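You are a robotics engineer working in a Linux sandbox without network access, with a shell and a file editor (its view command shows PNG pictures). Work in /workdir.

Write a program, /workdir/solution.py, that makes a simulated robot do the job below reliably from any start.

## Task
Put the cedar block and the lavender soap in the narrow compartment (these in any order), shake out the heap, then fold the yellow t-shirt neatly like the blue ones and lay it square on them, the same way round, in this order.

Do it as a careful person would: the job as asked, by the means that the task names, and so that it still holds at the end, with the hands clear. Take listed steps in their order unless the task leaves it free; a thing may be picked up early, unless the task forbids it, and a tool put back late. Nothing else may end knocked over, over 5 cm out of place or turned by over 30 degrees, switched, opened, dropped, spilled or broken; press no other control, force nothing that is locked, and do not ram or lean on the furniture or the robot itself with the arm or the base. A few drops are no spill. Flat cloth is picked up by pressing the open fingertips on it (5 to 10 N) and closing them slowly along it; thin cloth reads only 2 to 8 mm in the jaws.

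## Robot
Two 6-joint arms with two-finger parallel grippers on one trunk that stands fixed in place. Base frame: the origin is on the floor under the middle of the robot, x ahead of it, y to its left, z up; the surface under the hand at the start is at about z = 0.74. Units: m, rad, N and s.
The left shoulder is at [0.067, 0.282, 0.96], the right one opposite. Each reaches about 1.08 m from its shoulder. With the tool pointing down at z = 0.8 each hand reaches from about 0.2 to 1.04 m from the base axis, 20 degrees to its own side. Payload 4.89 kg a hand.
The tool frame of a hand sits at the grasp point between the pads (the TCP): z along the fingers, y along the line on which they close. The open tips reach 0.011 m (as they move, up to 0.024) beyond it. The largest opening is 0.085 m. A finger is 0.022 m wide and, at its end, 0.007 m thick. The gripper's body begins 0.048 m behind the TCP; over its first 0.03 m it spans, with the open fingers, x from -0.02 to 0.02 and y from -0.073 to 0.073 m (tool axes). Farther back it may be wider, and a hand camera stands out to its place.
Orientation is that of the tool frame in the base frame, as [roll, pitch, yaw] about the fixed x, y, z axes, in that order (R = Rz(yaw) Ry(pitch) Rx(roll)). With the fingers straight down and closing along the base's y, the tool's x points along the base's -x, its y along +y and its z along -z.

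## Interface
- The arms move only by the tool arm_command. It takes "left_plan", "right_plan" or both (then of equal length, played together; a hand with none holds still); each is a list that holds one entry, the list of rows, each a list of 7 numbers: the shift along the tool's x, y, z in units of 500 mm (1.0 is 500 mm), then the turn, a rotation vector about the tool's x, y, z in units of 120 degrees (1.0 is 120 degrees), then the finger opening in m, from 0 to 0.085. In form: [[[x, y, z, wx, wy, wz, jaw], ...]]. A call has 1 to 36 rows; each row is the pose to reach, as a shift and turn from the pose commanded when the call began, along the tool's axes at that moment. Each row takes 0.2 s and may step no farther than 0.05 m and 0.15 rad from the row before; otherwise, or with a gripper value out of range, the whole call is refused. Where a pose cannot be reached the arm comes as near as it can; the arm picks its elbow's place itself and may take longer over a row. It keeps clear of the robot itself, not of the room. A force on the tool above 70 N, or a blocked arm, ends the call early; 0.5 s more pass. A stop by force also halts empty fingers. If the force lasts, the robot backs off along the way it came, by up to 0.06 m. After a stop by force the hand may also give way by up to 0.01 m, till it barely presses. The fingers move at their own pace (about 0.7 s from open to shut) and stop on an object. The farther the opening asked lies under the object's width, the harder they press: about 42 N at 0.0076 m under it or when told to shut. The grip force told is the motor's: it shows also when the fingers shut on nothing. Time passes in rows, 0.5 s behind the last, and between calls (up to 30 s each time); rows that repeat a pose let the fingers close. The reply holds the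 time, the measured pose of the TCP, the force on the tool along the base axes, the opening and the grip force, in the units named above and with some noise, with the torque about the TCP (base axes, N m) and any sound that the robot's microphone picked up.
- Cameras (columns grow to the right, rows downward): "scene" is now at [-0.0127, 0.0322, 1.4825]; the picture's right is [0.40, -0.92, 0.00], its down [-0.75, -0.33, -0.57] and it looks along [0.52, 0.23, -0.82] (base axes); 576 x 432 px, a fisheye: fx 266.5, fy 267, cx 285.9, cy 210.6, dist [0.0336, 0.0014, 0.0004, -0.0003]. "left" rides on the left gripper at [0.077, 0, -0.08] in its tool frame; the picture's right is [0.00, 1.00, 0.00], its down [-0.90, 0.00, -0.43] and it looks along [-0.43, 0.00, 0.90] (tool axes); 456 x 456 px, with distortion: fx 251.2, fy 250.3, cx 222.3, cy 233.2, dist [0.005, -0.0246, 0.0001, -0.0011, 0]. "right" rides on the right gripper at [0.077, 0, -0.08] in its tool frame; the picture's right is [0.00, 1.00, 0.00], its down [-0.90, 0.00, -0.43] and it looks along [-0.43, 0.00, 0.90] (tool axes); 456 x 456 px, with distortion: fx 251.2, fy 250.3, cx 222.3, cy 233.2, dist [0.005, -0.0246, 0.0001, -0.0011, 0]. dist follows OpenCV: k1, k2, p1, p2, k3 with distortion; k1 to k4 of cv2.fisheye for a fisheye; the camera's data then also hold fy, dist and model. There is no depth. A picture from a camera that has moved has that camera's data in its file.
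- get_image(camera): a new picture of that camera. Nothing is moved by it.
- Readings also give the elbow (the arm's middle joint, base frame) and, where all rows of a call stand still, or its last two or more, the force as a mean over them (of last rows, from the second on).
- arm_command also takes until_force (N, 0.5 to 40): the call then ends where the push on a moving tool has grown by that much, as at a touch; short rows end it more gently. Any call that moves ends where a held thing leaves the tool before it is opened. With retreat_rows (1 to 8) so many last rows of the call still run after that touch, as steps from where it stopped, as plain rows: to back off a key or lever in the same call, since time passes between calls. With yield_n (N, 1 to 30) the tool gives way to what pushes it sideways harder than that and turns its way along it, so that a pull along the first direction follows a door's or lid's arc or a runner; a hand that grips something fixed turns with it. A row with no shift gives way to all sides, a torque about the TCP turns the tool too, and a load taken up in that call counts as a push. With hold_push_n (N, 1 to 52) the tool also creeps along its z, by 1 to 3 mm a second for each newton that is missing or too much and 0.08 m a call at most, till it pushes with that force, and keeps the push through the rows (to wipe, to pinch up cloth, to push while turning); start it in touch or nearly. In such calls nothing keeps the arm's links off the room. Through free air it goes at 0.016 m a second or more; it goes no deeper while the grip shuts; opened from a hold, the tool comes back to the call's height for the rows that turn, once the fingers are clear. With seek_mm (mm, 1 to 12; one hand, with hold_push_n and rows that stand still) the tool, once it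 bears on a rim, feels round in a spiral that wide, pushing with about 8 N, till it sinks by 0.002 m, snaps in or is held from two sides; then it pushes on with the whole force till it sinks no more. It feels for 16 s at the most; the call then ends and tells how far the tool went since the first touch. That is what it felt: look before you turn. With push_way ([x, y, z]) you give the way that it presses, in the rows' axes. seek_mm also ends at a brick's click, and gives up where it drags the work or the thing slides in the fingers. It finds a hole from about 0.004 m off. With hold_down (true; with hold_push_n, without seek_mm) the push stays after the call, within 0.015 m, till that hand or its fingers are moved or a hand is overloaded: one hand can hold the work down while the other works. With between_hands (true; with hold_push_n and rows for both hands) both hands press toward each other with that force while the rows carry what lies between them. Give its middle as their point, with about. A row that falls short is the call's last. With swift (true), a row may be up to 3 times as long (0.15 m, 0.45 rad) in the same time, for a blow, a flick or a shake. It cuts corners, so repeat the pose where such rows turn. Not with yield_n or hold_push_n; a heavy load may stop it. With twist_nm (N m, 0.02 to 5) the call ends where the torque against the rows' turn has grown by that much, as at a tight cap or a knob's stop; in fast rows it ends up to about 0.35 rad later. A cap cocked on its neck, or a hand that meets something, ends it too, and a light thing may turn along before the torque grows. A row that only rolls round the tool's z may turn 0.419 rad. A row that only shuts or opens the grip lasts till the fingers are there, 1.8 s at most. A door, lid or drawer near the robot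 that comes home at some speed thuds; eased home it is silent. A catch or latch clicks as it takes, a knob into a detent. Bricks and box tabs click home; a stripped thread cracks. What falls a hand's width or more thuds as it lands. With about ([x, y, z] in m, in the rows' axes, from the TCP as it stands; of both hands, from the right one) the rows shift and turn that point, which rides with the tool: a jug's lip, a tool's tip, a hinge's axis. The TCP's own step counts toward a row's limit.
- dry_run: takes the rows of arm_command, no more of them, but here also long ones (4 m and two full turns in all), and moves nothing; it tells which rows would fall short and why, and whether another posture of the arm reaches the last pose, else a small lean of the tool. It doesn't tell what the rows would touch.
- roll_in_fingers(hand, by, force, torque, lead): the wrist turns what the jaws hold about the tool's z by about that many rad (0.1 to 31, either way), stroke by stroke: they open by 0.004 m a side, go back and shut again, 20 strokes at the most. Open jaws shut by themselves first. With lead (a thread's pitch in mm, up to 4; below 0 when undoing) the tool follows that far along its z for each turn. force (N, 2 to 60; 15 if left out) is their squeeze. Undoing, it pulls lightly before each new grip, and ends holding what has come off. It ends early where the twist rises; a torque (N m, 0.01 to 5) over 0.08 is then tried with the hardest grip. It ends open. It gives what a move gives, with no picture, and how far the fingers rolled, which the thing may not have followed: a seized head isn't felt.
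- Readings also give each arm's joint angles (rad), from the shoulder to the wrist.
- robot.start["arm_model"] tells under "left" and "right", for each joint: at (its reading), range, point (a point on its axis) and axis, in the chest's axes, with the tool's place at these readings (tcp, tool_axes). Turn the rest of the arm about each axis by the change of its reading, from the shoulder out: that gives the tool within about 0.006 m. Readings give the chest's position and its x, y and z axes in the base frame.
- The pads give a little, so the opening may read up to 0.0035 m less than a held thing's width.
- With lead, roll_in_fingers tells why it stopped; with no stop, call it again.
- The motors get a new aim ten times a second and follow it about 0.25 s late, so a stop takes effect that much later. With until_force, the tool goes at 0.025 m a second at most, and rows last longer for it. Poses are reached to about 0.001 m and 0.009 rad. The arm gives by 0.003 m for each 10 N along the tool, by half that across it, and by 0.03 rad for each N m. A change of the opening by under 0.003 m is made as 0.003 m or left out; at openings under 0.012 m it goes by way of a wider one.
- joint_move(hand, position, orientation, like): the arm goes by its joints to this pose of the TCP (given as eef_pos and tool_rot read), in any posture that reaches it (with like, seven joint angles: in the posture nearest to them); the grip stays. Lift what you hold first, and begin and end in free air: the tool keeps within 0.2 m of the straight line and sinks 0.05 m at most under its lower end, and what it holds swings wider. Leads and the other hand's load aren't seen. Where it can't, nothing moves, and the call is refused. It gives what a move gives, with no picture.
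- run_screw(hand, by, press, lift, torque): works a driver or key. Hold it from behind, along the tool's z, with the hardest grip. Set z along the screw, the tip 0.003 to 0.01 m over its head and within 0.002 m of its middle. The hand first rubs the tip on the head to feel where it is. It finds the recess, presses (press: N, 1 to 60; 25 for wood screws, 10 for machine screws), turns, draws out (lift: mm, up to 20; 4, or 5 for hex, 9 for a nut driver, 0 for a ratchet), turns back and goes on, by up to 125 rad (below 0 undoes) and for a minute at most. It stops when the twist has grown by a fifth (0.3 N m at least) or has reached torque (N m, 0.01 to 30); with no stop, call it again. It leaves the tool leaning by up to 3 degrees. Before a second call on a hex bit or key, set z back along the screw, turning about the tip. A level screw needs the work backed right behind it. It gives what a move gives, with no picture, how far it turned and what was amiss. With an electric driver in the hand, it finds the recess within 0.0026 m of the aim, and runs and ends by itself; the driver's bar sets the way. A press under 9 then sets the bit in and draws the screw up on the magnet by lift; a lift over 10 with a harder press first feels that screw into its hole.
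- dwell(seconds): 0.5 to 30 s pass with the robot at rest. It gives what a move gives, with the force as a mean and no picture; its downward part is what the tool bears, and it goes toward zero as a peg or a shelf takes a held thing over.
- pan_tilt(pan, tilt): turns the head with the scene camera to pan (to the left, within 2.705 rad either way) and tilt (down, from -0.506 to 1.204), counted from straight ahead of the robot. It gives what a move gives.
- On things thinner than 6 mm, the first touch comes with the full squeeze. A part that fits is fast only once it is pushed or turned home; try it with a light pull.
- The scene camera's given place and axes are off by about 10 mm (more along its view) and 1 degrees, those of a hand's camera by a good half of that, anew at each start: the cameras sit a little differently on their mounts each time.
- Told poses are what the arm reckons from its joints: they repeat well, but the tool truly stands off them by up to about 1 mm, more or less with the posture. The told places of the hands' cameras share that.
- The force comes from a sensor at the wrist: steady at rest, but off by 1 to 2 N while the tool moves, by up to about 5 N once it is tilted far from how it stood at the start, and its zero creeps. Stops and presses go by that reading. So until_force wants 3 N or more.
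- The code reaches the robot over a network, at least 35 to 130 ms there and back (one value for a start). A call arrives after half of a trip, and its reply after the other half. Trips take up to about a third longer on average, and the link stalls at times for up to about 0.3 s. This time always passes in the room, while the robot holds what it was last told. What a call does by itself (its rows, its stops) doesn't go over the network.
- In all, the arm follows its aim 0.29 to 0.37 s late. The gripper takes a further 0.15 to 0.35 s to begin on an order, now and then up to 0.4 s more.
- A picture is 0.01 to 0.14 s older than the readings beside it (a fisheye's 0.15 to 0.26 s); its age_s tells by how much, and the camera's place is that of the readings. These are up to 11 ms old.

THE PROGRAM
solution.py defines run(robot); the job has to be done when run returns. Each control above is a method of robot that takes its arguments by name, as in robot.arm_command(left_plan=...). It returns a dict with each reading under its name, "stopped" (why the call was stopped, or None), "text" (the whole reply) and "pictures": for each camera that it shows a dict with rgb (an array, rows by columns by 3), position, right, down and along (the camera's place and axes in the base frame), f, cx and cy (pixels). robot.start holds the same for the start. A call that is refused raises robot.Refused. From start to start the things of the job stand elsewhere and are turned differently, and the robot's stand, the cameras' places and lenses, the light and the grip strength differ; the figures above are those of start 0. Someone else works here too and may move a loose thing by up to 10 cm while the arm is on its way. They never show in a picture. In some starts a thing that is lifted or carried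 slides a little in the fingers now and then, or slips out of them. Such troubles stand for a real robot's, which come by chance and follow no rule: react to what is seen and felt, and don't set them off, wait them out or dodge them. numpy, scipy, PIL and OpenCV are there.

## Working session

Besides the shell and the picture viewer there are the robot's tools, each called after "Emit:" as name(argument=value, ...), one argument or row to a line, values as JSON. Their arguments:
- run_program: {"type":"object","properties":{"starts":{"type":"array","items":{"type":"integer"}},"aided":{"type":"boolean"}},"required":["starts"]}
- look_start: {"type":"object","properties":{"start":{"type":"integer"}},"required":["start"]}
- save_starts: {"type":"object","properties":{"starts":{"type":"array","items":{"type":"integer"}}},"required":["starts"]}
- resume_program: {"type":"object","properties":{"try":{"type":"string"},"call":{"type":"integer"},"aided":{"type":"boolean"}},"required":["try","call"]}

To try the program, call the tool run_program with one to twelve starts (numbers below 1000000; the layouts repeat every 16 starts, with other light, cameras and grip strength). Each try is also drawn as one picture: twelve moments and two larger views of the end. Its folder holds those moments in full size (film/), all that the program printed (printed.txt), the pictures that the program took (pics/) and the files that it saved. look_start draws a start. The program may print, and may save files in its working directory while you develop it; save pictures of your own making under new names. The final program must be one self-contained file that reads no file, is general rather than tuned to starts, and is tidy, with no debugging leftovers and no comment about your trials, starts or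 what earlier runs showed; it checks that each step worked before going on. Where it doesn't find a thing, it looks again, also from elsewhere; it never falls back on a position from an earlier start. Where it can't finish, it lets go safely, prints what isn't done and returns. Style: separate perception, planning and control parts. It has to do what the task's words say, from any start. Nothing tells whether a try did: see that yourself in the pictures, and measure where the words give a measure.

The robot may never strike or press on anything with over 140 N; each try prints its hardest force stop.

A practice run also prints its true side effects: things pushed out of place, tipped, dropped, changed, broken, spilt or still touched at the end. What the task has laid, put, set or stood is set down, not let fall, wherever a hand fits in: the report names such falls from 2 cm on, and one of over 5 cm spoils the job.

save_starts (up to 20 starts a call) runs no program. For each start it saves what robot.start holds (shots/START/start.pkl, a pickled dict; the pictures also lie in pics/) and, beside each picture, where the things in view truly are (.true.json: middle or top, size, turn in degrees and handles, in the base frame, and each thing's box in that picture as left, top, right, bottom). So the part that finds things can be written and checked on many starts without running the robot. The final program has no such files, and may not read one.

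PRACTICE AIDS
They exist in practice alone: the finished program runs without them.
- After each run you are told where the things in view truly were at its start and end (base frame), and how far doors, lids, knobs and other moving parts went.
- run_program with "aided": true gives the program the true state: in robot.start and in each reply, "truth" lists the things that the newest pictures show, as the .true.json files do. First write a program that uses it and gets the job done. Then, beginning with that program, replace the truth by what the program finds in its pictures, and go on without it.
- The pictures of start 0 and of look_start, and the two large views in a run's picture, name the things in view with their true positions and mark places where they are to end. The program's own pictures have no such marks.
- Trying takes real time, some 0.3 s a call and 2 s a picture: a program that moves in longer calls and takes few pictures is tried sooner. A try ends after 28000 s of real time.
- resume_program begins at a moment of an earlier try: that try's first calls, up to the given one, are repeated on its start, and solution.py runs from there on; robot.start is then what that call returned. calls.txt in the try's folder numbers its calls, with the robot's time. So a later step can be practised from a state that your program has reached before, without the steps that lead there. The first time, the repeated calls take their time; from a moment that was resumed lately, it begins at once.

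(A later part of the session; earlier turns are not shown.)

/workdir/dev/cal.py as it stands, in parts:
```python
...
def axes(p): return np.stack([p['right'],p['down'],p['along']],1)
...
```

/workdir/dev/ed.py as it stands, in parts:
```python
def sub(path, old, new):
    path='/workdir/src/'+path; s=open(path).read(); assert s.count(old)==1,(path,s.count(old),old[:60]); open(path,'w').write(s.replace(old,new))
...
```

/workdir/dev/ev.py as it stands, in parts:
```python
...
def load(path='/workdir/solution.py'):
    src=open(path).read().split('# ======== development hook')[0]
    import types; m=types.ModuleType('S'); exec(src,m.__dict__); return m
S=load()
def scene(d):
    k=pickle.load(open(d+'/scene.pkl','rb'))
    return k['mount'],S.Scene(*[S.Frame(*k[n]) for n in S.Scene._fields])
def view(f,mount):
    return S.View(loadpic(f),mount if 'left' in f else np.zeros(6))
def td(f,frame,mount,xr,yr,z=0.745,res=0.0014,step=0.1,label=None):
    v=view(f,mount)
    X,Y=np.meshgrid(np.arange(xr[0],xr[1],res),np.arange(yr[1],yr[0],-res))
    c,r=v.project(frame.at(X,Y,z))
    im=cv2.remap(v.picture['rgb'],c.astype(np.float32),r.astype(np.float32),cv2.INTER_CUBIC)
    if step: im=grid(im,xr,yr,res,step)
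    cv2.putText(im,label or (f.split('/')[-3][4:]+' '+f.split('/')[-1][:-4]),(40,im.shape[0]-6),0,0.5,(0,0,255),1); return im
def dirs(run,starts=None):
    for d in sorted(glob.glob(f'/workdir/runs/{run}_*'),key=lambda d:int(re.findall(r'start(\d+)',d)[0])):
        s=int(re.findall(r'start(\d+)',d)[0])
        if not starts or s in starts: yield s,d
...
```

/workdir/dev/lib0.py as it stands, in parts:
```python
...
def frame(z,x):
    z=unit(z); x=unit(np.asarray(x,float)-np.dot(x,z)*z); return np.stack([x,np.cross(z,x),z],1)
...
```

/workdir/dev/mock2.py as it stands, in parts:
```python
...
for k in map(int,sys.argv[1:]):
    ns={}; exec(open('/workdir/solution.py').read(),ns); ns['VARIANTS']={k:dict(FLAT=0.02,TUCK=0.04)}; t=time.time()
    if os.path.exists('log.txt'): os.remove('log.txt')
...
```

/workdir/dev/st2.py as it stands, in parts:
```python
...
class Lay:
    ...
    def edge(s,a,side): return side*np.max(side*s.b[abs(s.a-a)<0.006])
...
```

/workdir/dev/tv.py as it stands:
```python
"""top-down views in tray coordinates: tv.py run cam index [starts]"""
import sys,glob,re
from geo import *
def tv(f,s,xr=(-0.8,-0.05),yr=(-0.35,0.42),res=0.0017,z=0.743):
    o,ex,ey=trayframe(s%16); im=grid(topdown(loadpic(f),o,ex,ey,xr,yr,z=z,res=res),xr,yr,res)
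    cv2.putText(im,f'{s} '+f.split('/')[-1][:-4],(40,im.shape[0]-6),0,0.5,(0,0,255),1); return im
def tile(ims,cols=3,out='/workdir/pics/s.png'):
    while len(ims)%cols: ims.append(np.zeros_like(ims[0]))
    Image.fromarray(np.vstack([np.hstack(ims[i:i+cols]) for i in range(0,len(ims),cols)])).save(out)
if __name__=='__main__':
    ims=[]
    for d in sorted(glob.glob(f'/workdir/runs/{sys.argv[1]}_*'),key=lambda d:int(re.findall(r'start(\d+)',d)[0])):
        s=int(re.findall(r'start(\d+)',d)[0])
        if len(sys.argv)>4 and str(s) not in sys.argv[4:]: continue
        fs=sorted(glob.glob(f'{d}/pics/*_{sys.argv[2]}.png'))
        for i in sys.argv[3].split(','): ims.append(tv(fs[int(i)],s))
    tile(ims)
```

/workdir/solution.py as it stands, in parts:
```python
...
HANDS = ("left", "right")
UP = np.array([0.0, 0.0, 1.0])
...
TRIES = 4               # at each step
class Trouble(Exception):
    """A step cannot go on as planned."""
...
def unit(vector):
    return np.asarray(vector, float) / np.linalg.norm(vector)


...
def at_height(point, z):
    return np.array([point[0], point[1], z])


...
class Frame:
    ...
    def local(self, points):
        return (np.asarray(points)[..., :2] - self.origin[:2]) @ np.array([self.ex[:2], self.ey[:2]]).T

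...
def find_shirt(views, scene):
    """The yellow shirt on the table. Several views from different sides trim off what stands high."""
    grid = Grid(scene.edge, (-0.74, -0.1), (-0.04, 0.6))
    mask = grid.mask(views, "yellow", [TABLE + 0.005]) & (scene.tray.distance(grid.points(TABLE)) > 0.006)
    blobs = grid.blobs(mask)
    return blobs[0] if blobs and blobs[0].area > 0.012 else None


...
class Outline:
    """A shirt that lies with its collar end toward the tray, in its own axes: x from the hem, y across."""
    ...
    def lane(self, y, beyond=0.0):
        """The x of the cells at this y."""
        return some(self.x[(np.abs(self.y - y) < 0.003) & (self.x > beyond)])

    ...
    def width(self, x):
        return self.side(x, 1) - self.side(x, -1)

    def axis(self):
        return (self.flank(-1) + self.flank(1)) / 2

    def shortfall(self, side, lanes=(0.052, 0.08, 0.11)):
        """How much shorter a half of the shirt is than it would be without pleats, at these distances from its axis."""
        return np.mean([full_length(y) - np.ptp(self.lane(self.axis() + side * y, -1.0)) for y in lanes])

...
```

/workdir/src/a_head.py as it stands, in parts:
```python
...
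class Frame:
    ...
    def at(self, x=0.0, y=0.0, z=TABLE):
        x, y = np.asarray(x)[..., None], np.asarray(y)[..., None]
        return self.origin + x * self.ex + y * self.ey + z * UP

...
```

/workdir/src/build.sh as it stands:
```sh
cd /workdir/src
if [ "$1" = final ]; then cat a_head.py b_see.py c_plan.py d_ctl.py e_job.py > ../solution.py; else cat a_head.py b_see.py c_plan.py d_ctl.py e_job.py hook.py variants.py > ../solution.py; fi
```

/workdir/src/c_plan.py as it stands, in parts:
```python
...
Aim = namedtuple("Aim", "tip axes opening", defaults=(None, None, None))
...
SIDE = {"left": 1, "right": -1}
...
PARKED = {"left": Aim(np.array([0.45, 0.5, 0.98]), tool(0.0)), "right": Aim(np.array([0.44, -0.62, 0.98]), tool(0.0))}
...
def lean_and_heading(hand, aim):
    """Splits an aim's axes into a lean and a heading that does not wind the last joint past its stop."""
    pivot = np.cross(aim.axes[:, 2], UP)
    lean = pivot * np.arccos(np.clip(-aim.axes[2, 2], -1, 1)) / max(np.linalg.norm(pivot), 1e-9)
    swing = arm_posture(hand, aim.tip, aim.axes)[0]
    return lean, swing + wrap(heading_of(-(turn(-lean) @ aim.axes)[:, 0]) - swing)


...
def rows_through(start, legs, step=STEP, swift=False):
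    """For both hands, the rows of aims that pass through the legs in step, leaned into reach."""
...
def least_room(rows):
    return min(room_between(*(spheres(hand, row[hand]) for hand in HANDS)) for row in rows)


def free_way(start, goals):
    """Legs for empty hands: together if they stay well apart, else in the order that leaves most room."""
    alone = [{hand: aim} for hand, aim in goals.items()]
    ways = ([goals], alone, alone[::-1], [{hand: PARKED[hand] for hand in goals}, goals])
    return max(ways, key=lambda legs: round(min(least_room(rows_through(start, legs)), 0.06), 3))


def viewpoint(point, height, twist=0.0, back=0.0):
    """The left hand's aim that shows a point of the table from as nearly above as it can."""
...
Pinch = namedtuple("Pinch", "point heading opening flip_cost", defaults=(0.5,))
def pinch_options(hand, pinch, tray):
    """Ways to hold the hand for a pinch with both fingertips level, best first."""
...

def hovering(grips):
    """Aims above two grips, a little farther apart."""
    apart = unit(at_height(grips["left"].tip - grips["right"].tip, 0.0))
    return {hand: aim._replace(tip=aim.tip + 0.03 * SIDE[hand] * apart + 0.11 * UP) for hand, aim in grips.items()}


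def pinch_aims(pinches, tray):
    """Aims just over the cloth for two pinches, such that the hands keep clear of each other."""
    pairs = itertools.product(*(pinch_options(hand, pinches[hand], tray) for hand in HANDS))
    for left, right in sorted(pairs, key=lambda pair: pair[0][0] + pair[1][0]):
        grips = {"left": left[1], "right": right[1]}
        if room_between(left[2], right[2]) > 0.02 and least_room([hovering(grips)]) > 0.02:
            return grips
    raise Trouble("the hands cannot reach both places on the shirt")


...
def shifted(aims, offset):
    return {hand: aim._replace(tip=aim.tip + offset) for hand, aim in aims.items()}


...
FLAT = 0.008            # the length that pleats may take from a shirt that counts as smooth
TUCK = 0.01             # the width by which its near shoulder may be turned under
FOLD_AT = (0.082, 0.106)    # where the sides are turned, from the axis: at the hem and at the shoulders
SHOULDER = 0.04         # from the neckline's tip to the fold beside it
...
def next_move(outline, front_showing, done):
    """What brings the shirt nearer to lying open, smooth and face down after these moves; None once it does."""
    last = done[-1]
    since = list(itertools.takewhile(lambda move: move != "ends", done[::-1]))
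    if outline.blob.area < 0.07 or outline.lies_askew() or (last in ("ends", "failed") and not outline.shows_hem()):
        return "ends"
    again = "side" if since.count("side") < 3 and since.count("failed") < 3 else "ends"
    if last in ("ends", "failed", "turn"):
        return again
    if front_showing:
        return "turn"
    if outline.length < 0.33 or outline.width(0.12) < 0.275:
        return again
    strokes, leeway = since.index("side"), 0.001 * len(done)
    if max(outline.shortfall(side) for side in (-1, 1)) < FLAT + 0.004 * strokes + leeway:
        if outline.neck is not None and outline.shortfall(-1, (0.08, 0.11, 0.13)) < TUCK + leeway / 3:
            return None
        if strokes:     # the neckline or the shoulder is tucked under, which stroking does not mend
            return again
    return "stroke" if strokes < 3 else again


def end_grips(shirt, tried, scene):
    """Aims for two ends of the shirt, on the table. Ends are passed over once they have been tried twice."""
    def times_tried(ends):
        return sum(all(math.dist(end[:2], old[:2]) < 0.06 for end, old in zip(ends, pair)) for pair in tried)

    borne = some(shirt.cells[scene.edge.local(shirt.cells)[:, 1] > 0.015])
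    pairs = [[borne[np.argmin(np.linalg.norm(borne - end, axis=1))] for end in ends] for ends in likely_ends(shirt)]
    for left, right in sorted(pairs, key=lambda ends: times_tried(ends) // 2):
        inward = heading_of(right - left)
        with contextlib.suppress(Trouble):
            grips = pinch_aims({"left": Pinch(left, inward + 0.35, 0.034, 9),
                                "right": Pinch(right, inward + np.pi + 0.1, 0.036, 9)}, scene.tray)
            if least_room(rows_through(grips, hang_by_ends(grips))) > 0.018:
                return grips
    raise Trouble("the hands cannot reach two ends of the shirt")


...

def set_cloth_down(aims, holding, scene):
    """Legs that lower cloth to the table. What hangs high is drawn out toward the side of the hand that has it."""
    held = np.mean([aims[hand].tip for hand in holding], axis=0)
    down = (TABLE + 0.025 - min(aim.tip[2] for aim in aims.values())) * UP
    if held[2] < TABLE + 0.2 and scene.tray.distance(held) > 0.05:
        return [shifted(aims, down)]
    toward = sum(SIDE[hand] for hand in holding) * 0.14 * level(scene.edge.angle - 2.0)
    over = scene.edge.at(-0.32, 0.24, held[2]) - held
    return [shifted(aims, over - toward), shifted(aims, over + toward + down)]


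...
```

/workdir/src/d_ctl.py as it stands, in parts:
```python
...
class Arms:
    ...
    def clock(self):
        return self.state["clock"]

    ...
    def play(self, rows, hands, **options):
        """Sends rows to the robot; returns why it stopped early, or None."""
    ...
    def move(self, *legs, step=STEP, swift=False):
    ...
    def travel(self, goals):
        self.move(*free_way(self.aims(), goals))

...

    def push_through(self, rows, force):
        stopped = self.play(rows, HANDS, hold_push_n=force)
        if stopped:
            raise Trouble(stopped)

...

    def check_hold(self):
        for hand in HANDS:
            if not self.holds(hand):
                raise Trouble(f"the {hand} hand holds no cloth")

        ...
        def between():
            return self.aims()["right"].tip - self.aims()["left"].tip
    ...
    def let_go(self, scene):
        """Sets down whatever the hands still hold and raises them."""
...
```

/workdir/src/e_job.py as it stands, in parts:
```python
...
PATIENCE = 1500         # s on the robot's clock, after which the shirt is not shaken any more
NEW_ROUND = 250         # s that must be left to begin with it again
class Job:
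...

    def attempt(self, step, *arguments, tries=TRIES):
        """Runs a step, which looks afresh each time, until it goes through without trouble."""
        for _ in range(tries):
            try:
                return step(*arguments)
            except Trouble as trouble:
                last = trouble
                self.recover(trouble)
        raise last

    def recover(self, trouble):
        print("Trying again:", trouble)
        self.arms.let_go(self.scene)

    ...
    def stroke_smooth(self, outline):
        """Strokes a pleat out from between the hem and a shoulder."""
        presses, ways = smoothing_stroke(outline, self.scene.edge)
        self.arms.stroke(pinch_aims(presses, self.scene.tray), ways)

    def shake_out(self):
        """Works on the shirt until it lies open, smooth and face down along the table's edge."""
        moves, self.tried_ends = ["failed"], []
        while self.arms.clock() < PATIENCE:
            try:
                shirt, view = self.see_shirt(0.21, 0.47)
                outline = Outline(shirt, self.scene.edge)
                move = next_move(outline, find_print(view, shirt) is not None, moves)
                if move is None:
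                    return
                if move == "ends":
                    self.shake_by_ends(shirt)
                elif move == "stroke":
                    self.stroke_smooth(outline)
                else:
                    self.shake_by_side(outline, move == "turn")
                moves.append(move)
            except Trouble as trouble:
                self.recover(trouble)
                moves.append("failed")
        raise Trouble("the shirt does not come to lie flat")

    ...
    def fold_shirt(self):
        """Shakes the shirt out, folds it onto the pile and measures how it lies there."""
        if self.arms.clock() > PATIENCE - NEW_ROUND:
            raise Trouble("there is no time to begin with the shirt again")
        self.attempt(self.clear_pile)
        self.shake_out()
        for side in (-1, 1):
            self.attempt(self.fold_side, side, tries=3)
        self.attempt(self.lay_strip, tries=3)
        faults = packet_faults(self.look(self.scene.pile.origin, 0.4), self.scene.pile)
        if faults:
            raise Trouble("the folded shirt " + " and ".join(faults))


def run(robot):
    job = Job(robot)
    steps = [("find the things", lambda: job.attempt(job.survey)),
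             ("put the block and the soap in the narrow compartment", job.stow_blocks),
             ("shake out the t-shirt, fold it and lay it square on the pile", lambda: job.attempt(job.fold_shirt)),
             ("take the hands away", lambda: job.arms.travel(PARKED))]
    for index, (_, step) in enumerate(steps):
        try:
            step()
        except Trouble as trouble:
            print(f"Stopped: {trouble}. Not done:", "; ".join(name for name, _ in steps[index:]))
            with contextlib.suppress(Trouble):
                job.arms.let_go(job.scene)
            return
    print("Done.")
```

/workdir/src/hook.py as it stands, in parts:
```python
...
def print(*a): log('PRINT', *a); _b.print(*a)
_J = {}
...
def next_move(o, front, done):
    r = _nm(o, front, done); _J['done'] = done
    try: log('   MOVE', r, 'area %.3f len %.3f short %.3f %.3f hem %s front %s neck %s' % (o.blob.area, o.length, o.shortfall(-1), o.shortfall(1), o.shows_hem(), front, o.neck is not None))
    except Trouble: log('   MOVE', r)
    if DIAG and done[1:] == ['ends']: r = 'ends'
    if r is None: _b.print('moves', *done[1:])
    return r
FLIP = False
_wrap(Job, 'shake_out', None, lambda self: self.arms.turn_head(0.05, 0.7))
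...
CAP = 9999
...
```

View /workdir/pics/s.png

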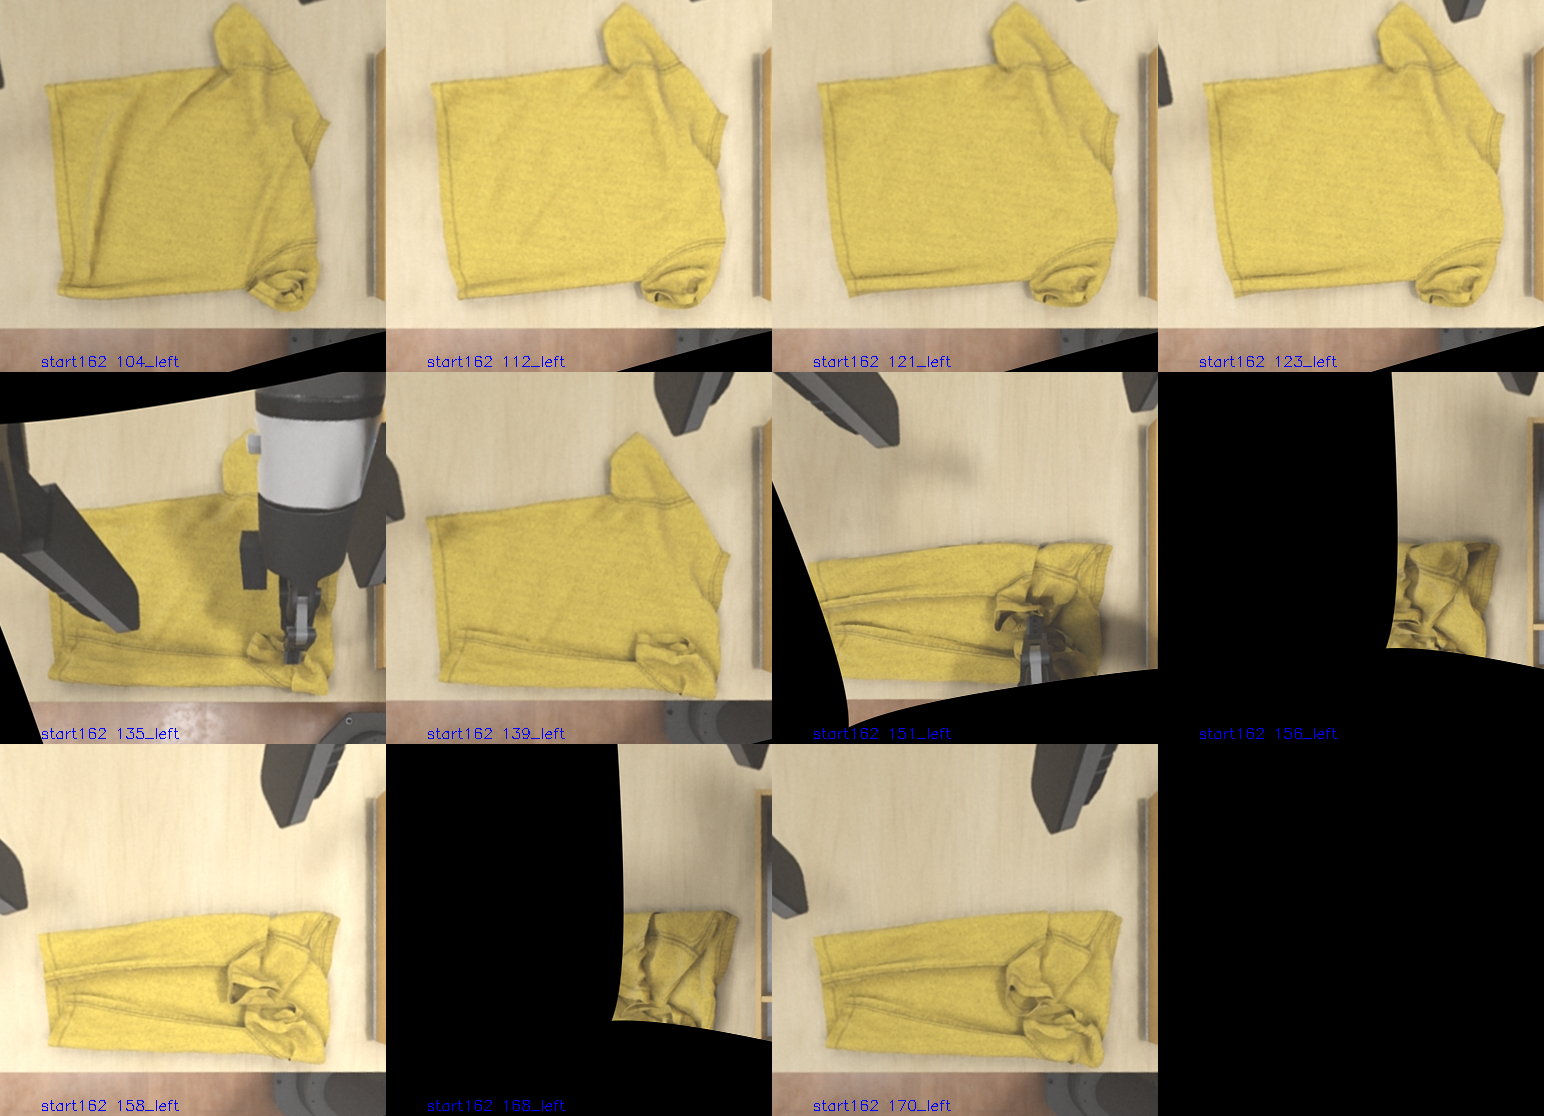

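```bash
cd /workdir/dev; python - <<'E'
from ev import *
ims=[];seen=set()
for run in ('021','020','019','018'):
  for s,d in dirs(run):
    if s%16 in seen: continue
    try: m,sc=scene(d)
    except Exception: continue
    seen.add(s%16)
    ims.append(td(d+'/pics/000_scene.png',sc.edge,m,(-1.1,0.0),(-0.1,0.6),z=0.74,res=0.0028,step=0.1,label=str(s%16)))
    far=[x for x in np.arange(-0.6,-1.0,-0.01) if S.pinch_options('left',S.Pinch(sc.edge.at(x,0.16),sc.edge.angle+np.pi,0.04),sc.tray)]
    nr=[x for x in np.arange(-0.3,-0.7,-0.01) if S.pinch_options('right',S.Pinch(sc.edge.at(x,0.02),sc.edge.angle+np.pi,0.032,9),sc.tray)]
    print(s%16,'left to %.2f right to %.2f'%(min(far),min(nr)))
tile(ims,4)
E
for d in ../runs/0{18,19,20,21}_start*; do echo -n "${d#../runs/}: "; grep MOVE $d/log.txt | sed -n '3,7p' | awk '{printf "[%s a%s l%s s%s/%s n%s] ", $2,substr($4,3),substr($6,3),$8*1000,$9*1000,substr($15,1,1); if($2=="None") exit}'; echo; done
```

```text
0 left to -0.94 right to -0.61
1 left to -0.98 right to -0.64
2 left to -0.99 right to -0.65
3 left to -0.82 right to -0.48
4 left to -0.74 right to -0.45
5 left to -0.89 right to -0.55
6 left to -0.82 right to -0.44
7 left to -0.84 right to -0.55
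8 left to -0.83 right to -0.40
9 left to -0.81 right to -0.43
10 left to -0.93 right to -0.55
13 left to -0.74 right to -0.45
14 left to -0.92 right to -0.54
15 left to -0.91 right to -0.54
11 left to -0.85 right to -0.52
018_start112: [stroke a139 l426 s9/-6 nT] [None a141 l433 s-3/-11 nT] 
018_start113: 
018_start114: [stroke a139 l422 s13/-2 nT] [None a144 l435 s-3/-11 nT] 
018_start115: [stroke a136 l415 s37/0 nF] [stroke a138 l429 s16/-8 nF] [stroke a139 l431 s13/-9 nF] [side a139 l433 s11/-9 nF] [stroke a140 l420 s23/-2 nF] 
018_start116: [stroke a130 l420 s24/-3 nF] [stroke a135 l429 s3/-6 nF] [None a136 l429 s0/-7 nT] 
018_start117: [side a077 l333 s119/174 nF] [stroke a134 l414 s34/0 nT] [None a136 l431 s0/-8 nT] 
018_start118: [stroke a129 l401 s33/24 nT] [None a135 l428 s3/4 nT] 
018_start119: [stroke a134 l418 s30/1 nF] [stroke a136 l430 s12/-9 nF] [stroke a136 l430 s11/-9 nF] [side a137 l433 s9/-10 nF] [None a144 l428 s2/-8 nT] 
018_start120: [stroke a132 l404 s31/14 nF] [stroke a132 l425 s8/5 nF] [stroke a133 l425 s6/5 nF] [side a133 l427 s4/4 nF] [stroke a130 l391 s20/36 nF] 
018_start122: [side a107 l365 s96/60 nF] [stroke a126 l397 s46/21 nT] [None a132 l428 s8/1 nT] 
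018_start125: [stroke a128 l421 s40/4 nT] [stroke a132 l436 s17/-6 nT] [None a134 l438 s4/-8 nT] 
018_start126: [ends a047 l195 s257/287 nF] [side a100 l284 s132/123 nF] [stroke a105 l332 s105/76 nF] [stroke a102 l335 s95/76 nF] [turn a113 l396 s79/30 nF] 
019_start128: [stroke a136 l421 s34/-6 nT] [None a140 l428 s3/-10 nT] 
019_start129: [stroke a134 l416 s41/-1 nF] [stroke a135 l428 s22/-7 nF] [stroke a135 l429 s22/-7 nF] [side a135 l431 s19/-8 nF] [None a141 l429 s-4/-8 nT] 
019_start130: [stroke a136 l418 s33/-2 nF] [side a141 l435 s1/-13 nF] [None a146 l426 s-2/-9 nT] 
019_start131: [stroke a138 l420 s14/-5 nT] [None a141 l432 s-3/-10 nT] 
019_start132: [stroke a115 l374 s41/50 nT] [stroke a125 l420 s21/6 nF] [None a130 l423 s-1/0 nT] 
019_start133: [stroke a132 l413 s25/-2 nT] [None a139 l436 s-4/-13 nT] 
019_start134: [stroke a126 l396 s32/40 nT] [None a133 l423 s11/3 nT] 
019_start135: [stroke a130 l405 s48/12 nF] [side a137 l433 s13/-8 nF] [stroke a141 l423 s14/-3 nT] [None a143 l428 s4/-9 nT] 
019_start136: [stroke a134 l417 s21/-4 nT] [None a137 l432 s3/-12 nT] 
019_start137: [stroke a138 l423 s15/-1 nT] [None a141 l436 s-7/-9 nT] 
019_start139: [stroke a117 l362 s55/68 nF] [stroke a130 l426 s22/-1 nF] [side a132 l428 s13/-3 nF] [stroke a133 l413 s32/5 nF] [side a136 l428 s12/-6 nF] 
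019_start141: [stroke a127 l409 s31/3 nF] [side a133 l428 s7/-1 nF] [stroke a122 l382 s41/31 nT] [stroke a128 l403 s13/23 nF] [side a131 l422 s16/5 nF] 
020_start144: [stroke a138 l424 s12/-7 nT] [None a142 l437 s-8/-16 nT] 
020_start145: [stroke a135 l421 s33/0 nT] [None a139 l435 s11/-12 nT] 
020_start146: [stroke a138 l422 s16/-4 nT] [None a141 l432 s-2/-11 nT] 
020_start147: [ends a063 l350 s272/57 nF] [ends a102 l318 s114/133 nF] [side a084 l308 s136/122 nF] [ends a046 l331 s331/103 nF] [ends a073 l345 s231/124 nT] 
020_start148: [stroke a122 l384 s43/33 nF] [None a131 l430 s-5/13 nT] 
020_start150: [None a134 l419 s9/8 nT] 
020_start151: [stroke a134 l426 s15/-3 nT] [None a140 l434 s-9/-11 nT] 
020_start153: [stroke a133 l413 s37/1 nF] [stroke a133 l427 s21/-1 nF] [stroke a131 l427 s22/-3 nF] [side a133 l433 s11/-8 nF] [None a145 l428 s-6/-7 nT] 
020_start154: [stroke a137 l419 s19/-3 nT] [None a142 l436 s-6/-12 nT] 
020_start157: [ends a057 l371 s273/41 nF] [ends a056 l368 s267/58 nF] [ends a056 l371 s263/113 nF] [ends a052 l372 s277/106 nF] [ends a051 l423 s254/235 nF] 
020_start158: [stroke a123 l383 s44/47 nT] [None a136 l418 s7/0 nT] 
020_start159: [stroke a131 l405 s36/12 nT] [None a141 l438 s0/-10 nT] 
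021_start160: [None a138 l419 s7/-5 nT] 
021_start161: [stroke a135 l417 s33/-1 nF] [side a136 l427 s10/-8 nF] [stroke a138 l418 s31/-3 nF] [side a139 l432 s11/-10 nF] [None a146 l424 s0/-10 nT] 
021_start162: [stroke a121 l385 s50/33 nF] [stroke a127 l407 s19/18 nF] [None a128 l414 s11/14 nT] 
021_start163: [stroke a129 l415 s26/15 nT] [None a137 l436 s-1/-4 nT] 
021_start164: [stroke a126 l404 s30/12 nF] [side a131 l420 s6/2 nF] [None a141 l429 s8/-8 nT] 
021_start165: [None a139 l427 s5/-3 nT] 
021_start166: [stroke a125 l391 s40/39 nT] [None a136 l430 s1/8 nT] 
021_start167: [stroke a137 l420 s14/-3 nT] [None a142 l436 s-2/-14 nT] 
021_start168: [stroke a135 l419 s15/5 nT] [None a137 l432 s-2/-5 nT] 
021_start169: [stroke a134 l419 s35/0 nF] [side a138 l434 s2/-8 nF] [None a144 l428 s1/-9 nT] 
021_start170: [stroke a136 l414 s26/4 nT] [None a138 l431 s4/-8 nT] 
021_start173: [stroke a123 l392 s36/27 nT] [None a127 l411 s7/15 nT] 
```

View /workdir/pics/s.png

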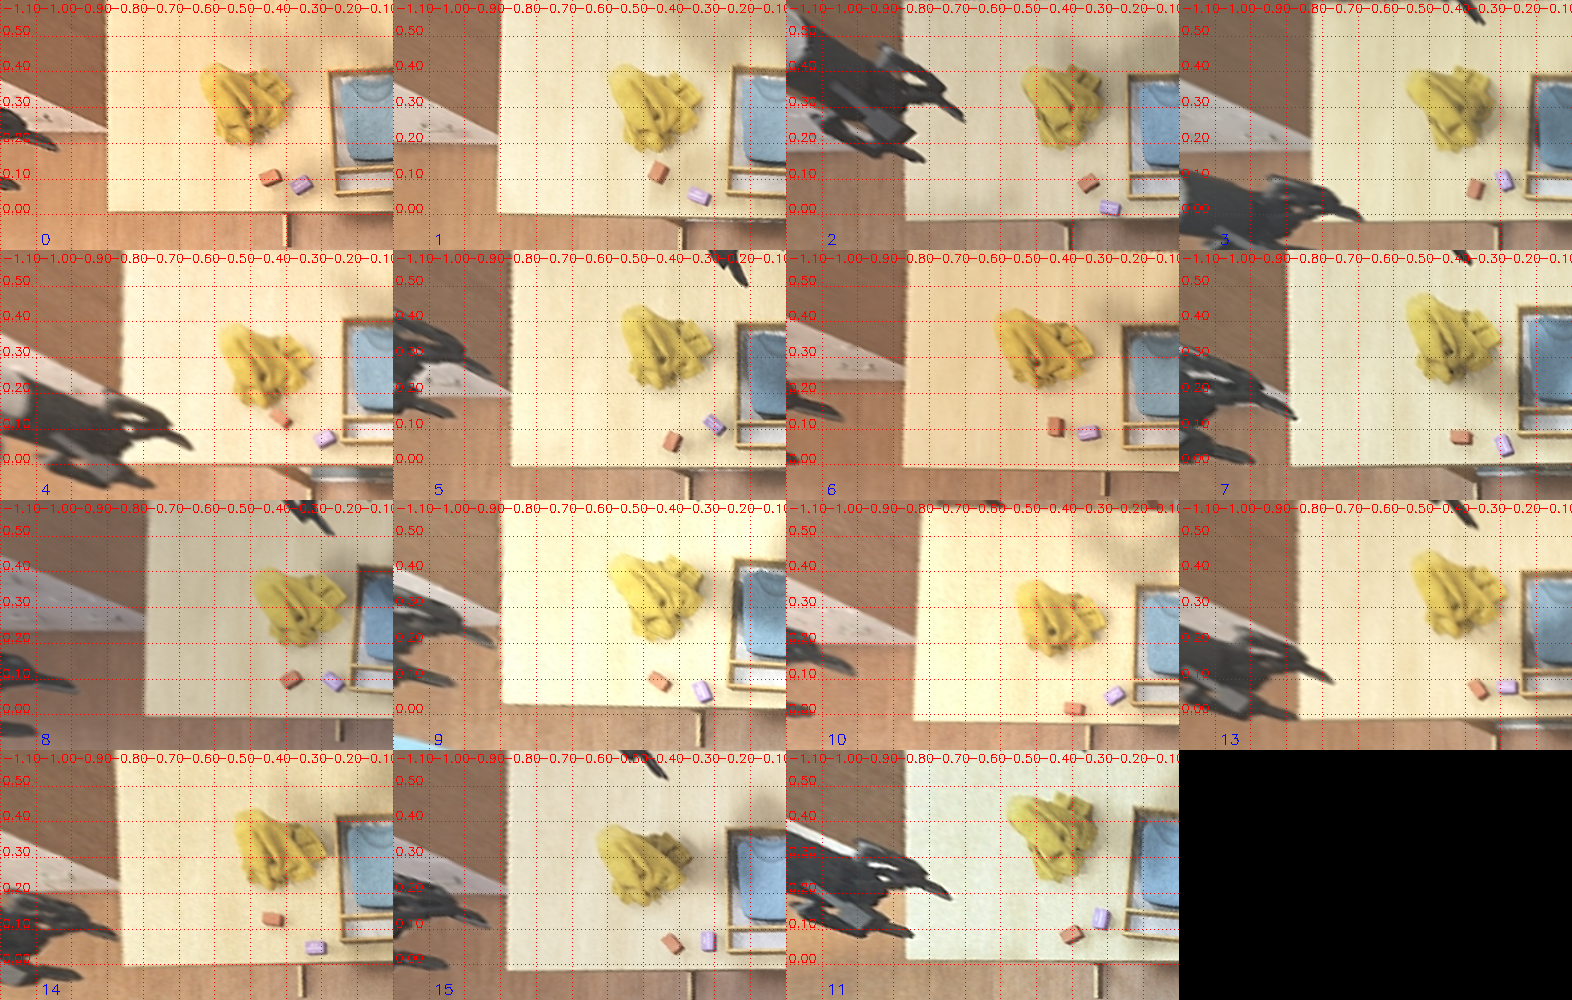

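```bash
cd /workdir/dev; cp ../solution.py sol021.py; cp -r ../src src021; cat > e23.py <<'E'
from ed import *
between('c_plan.py','def hovering(','def pinch_aims','''def hovering(grips):
    """Aims above the grips; two are kept a little farther apart."""
    apart = unit(at_height(grips["left"].tip - grips["right"].tip, 0.0)) if len(grips) == 2 else 0.0
    return {hand: aim._replace(tip=aim.tip + 0.03 * SIDE[hand] * apart + 0.11 * UP) for hand, aim in grips.items()}


''')
between('c_plan.py','    again = "side" if','def end_grips','''    again = "side" if since.count("side") < 4 and since.count("failed") < 3 else "ends"
    if last in ("ends", "failed", "turn", "drag"):
        return again
    if front_showing:
        return "turn"
    if outline.width(0.12) < 0.275:
        return again
    if outline.neck is None:    # it is tucked under, and stroking would roll it in farther
        return "drag"
    strokes, leeway = since.index("side"), 0.001 * len(done)
    smooth = max(outline.shortfall(side) for side in (-1, 1)) < FLAT + 0.004 * strokes + leeway
    if smooth and outline.shortfall(-1, (0.08, 0.11, 0.13)) < TUCK + leeway / 3:
        return None
    return "stroke" if strokes < (1 if smooth else 2) else "drag"


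''')
sub('c_plan.py','''def set_cloth_down(''','''def hem_drag(outline, scene):
    """Where to press on the hem, and how to slide it away from the tray: that unrolls what is tucked under."""
    y = outline.axis() - 0.03
    start = outline.frame.at(outline.lane(y, -1.0).min() + 0.014, y)
    way = min(DRAGGED_TO - scene.edge.local(start)[0], 0.0) * scene.edge.ex
    options = pinch_options("left", Pinch(start + way, outline.frame.angle + np.pi, 0.06, 9), scene.tray)
    if not options:
        raise Trouble("the hand cannot reach the hem")
    return shifted({"left": options[0][1]}, -way), {"left": way}


def set_cloth_down(''')
sub('c_plan.py','FOLD_AT = (0.082','DRAGGED_TO = -0.67      # along the table\'s edge, short of its end\nFOLD_AT = (0.082')
between('d_ctl.py','    def push_through(','    def check_hold','''    def push_through(self, rows, hands, force):
        stopped = self.play(rows, hands, hold_push_n=force)
        if stopped:
            raise Trouble(stopped)

    def press(self, aims, force):
        """Brings fingertips down on the cloth."""
        self.travel(hovering(aims))
        self.move(shifted(aims, 0.05 * UP), aims)
        self.push_through([self.aims()] * 6, aims, force)

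    def pinch(self, grips):
        """Presses both hands' open fingertips on the cloth and closes them along it."""
        self.press(grips, 7)
        self.push_through([{hand: aim._replace(opening=0.0) for hand, aim in self.aims().items()}], HANDS, 7)
        self.check_hold()

    def stroke(self, aims, ways):
        """Presses fingertips on the cloth, slides them along it and lifts them."""
        self.press(aims, 5)
        now = self.aims()
        rows = rows_through(now, [{hand: Aim(now[hand].tip + way) for hand, way in ways.items()}], 0.008)
        self.push_through(rows + rows[-1:], aims, 5)
        self.move({hand: Aim(self.aims()[hand].tip + 0.1 * UP) for hand in aims})

''')
between('e_job.py','    def attempt(','    def recover','''    def attempt(self, step, *arguments, tries=TRIES, until=np.inf):
        """Runs a step, which looks afresh each time, until it goes through or the tries or the time are used up."""
        for count in itertools.count(1):
            try:
                return step(*arguments)
            except Trouble as trouble:
                if count == tries or self.arms.clock() > until:
                    raise
                self.recover(trouble)

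''')
sub('e_job.py','''        if self.arms.clock() > PATIENCE - NEW_ROUND:
            raise Trouble("there is no time to begin with the shirt again")
''','')
sub('e_job.py','while self.arms.clock() < PATIENCE:','while self.arms.clock() < PATIENCE and moves[-8:] != ["failed"] * 8:')
sub('e_job.py','''                    self.stroke_smooth(outline)
''','''                    self.stroke_smooth(outline)
                elif move == "drag":
                    self.arms.stroke(*hem_drag(outline, self.scene))
''')
s=open('/workdir/src/e_job.py').read()
s=s[:s.index('def run(robot):')]+'''def run(robot):
    job = Job(robot)
    steps = [("find the things", lambda: job.attempt(job.survey)),
             ("put the block and the soap in the narrow compartment", job.stow_blocks),
             ("shake out the t-shirt, fold it neatly and lay it square on the pile",
              lambda: job.attempt(job.fold_shirt, until=PATIENCE - NEW_ROUND))]
    for index, (_, step) in enumerate(steps):
        try:
            step()
        except Trouble as trouble:
            print(f"Stopped: {trouble}. Not done:", "; ".join(name for name, _ in steps[index:]))
            break
    else:
        print("Done.")
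    with contextlib.suppress(Trouble):
        job.arms.let_go(job.scene)
        job.arms.travel(PARKED)
'''
open('/workdir/src/e_job.py','w').write(s)
sub('hook.py',"    if r is None: _b.print('moves', *done[1:])\n","""    if r is None: _b.print('moves', *done[1:])
    if r is None and LOOP: del done[1:]; _J['job'].tried_ends.clear(); r = 'ends'
""")
sub('hook.py',"FLIP = False","FLIP = False; LOOP = False")
open('/workdir/src/variants.py','w').write("VARIANTS = {k: dict(LOOP=True, CAP=520) for k in range(16)}\n")
E
python e23.py; cd ../src; bash build.sh; cd ../dev; cat > tdr.py <<'E'
from ev import *
import json
def num(f): return int(f.split('/')[-1].split('_')[0])
for run,ss in (('021',[161,162,164,169]),('019',[129,130,141,139]),('018',[115,120])):
  for s,d in dirs(run,ss):
    m,sc=scene(d); fs=sorted(glob.glob(d+'/pics/*_left.png'),key=num)
    w=S.viewpoint(sc.edge.at(-0.39,0.21),0.47); P=w.tip+w.axes@S.CAMERA
    hi=[f for f in fs if num(f)>20 and np.linalg.norm(np.array(json.load(open(f[:-4]+'.json'))['position'])-P)<0.012]
    o=S.Outline(S.find_shirt([view(hi[2],m)],sc),sc.edge)
    aims,ways=S.hem_drag(o,sc); st={'left':w,'right':S.PARKED['right']}
    legs=S.free_way(st,S.hovering(aims))+[aims,S.shifted(aims,ways['left'])]
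    rows=S.rows_through(st,legs)
    print(s,S.next_move(o,False,['failed','ends','side']),sc.edge.local(aims['left'].tip).round(3),np.linalg.norm(ways['left']).round(3),'tilt %.2f %.2f'%(np.linalg.norm(S.lean_and_heading('left',aims['left'])[0]),np.linalg.norm(S.lean_and_heading('left',rows[-1]['left'])[0])),'room %.2f'%S.least_room(rows))
E
python tdr.py; sed -i "s/dict(FLAT=0.02,TUCK=0.04)/dict(FLAT=float(os.environ.get('FLAT',0.02)),TUCK=0.04)/" mock2.py; FLAT=-0.012 timeout 300 python mock2.py 4 | tail
```

```text
== 4
moves ends side stroke stroke drag side stroke stroke drag side stroke stroke drag side stroke stroke drag ends side stroke stroke
Edges [-0.106  0.082 -0.116  0.108] pile [0.179 0.216]
Done.
  clock 570 calls 251 cpu 42
Traceback (most recent call last):
  File "/workdir/dev/tdr.py", line 11, in <module>
    legs=S.free_way(st,S.hovering(aims))+[aims,S.shifted(aims,ways['left'])]
         ~~~~~~~~~~^^^^^^^^^^^^^^^^^^^^^
  File "<string>", line 721, in free_way
  File "<string>", line 721, in <lambda>
  File "<string>", line 706, in rows_through
  File "<string>", line 696, in steps_between
  File "<string>", line 661, in blend
TypeError: unsupported operand type(s) for -: 'NoneType' and 'NoneType'
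```

```bash
cd /workdir/dev; sed -i "s/'right':S.PARKED\['right'\]/'right':S.PARKED['right']._replace(opening=0.04)/" tdr.py; python tdr.py; grep -c '!!' /tmp/mock/log4.txt
```

```text
161 drag [-0.574  0.167] 0.096 tilt 0.00 0.00 room 0.38
162 drag [-0.566  0.163] 0.104 tilt 0.00 0.00 room 0.37
164 drag [-0.582  0.13 ] 0.092 tilt 0.50 0.50 room 0.44
169 drag [-0.576  0.165] 0.1 tilt 0.25 0.25 room 0.46
129 drag [-0.571  0.158] 0.099 tilt 0.00 0.00 room 0.37
130 drag [-0.574  0.161] 0.096 tilt 0.00 0.00 room 0.37
139 drag [-0.558  0.16 ] 0.116 tilt 0.15 0.15 room 0.42
141 drag [-0.584  0.132] 0.09 tilt 0.45 0.45 room 0.43
115 drag [-0.585  0.15 ] 0.09 tilt 0.25 0.25 room 0.43
120 drag [-0.56   0.161] 0.114 tilt 0.15 0.15 room 0.47
0
```

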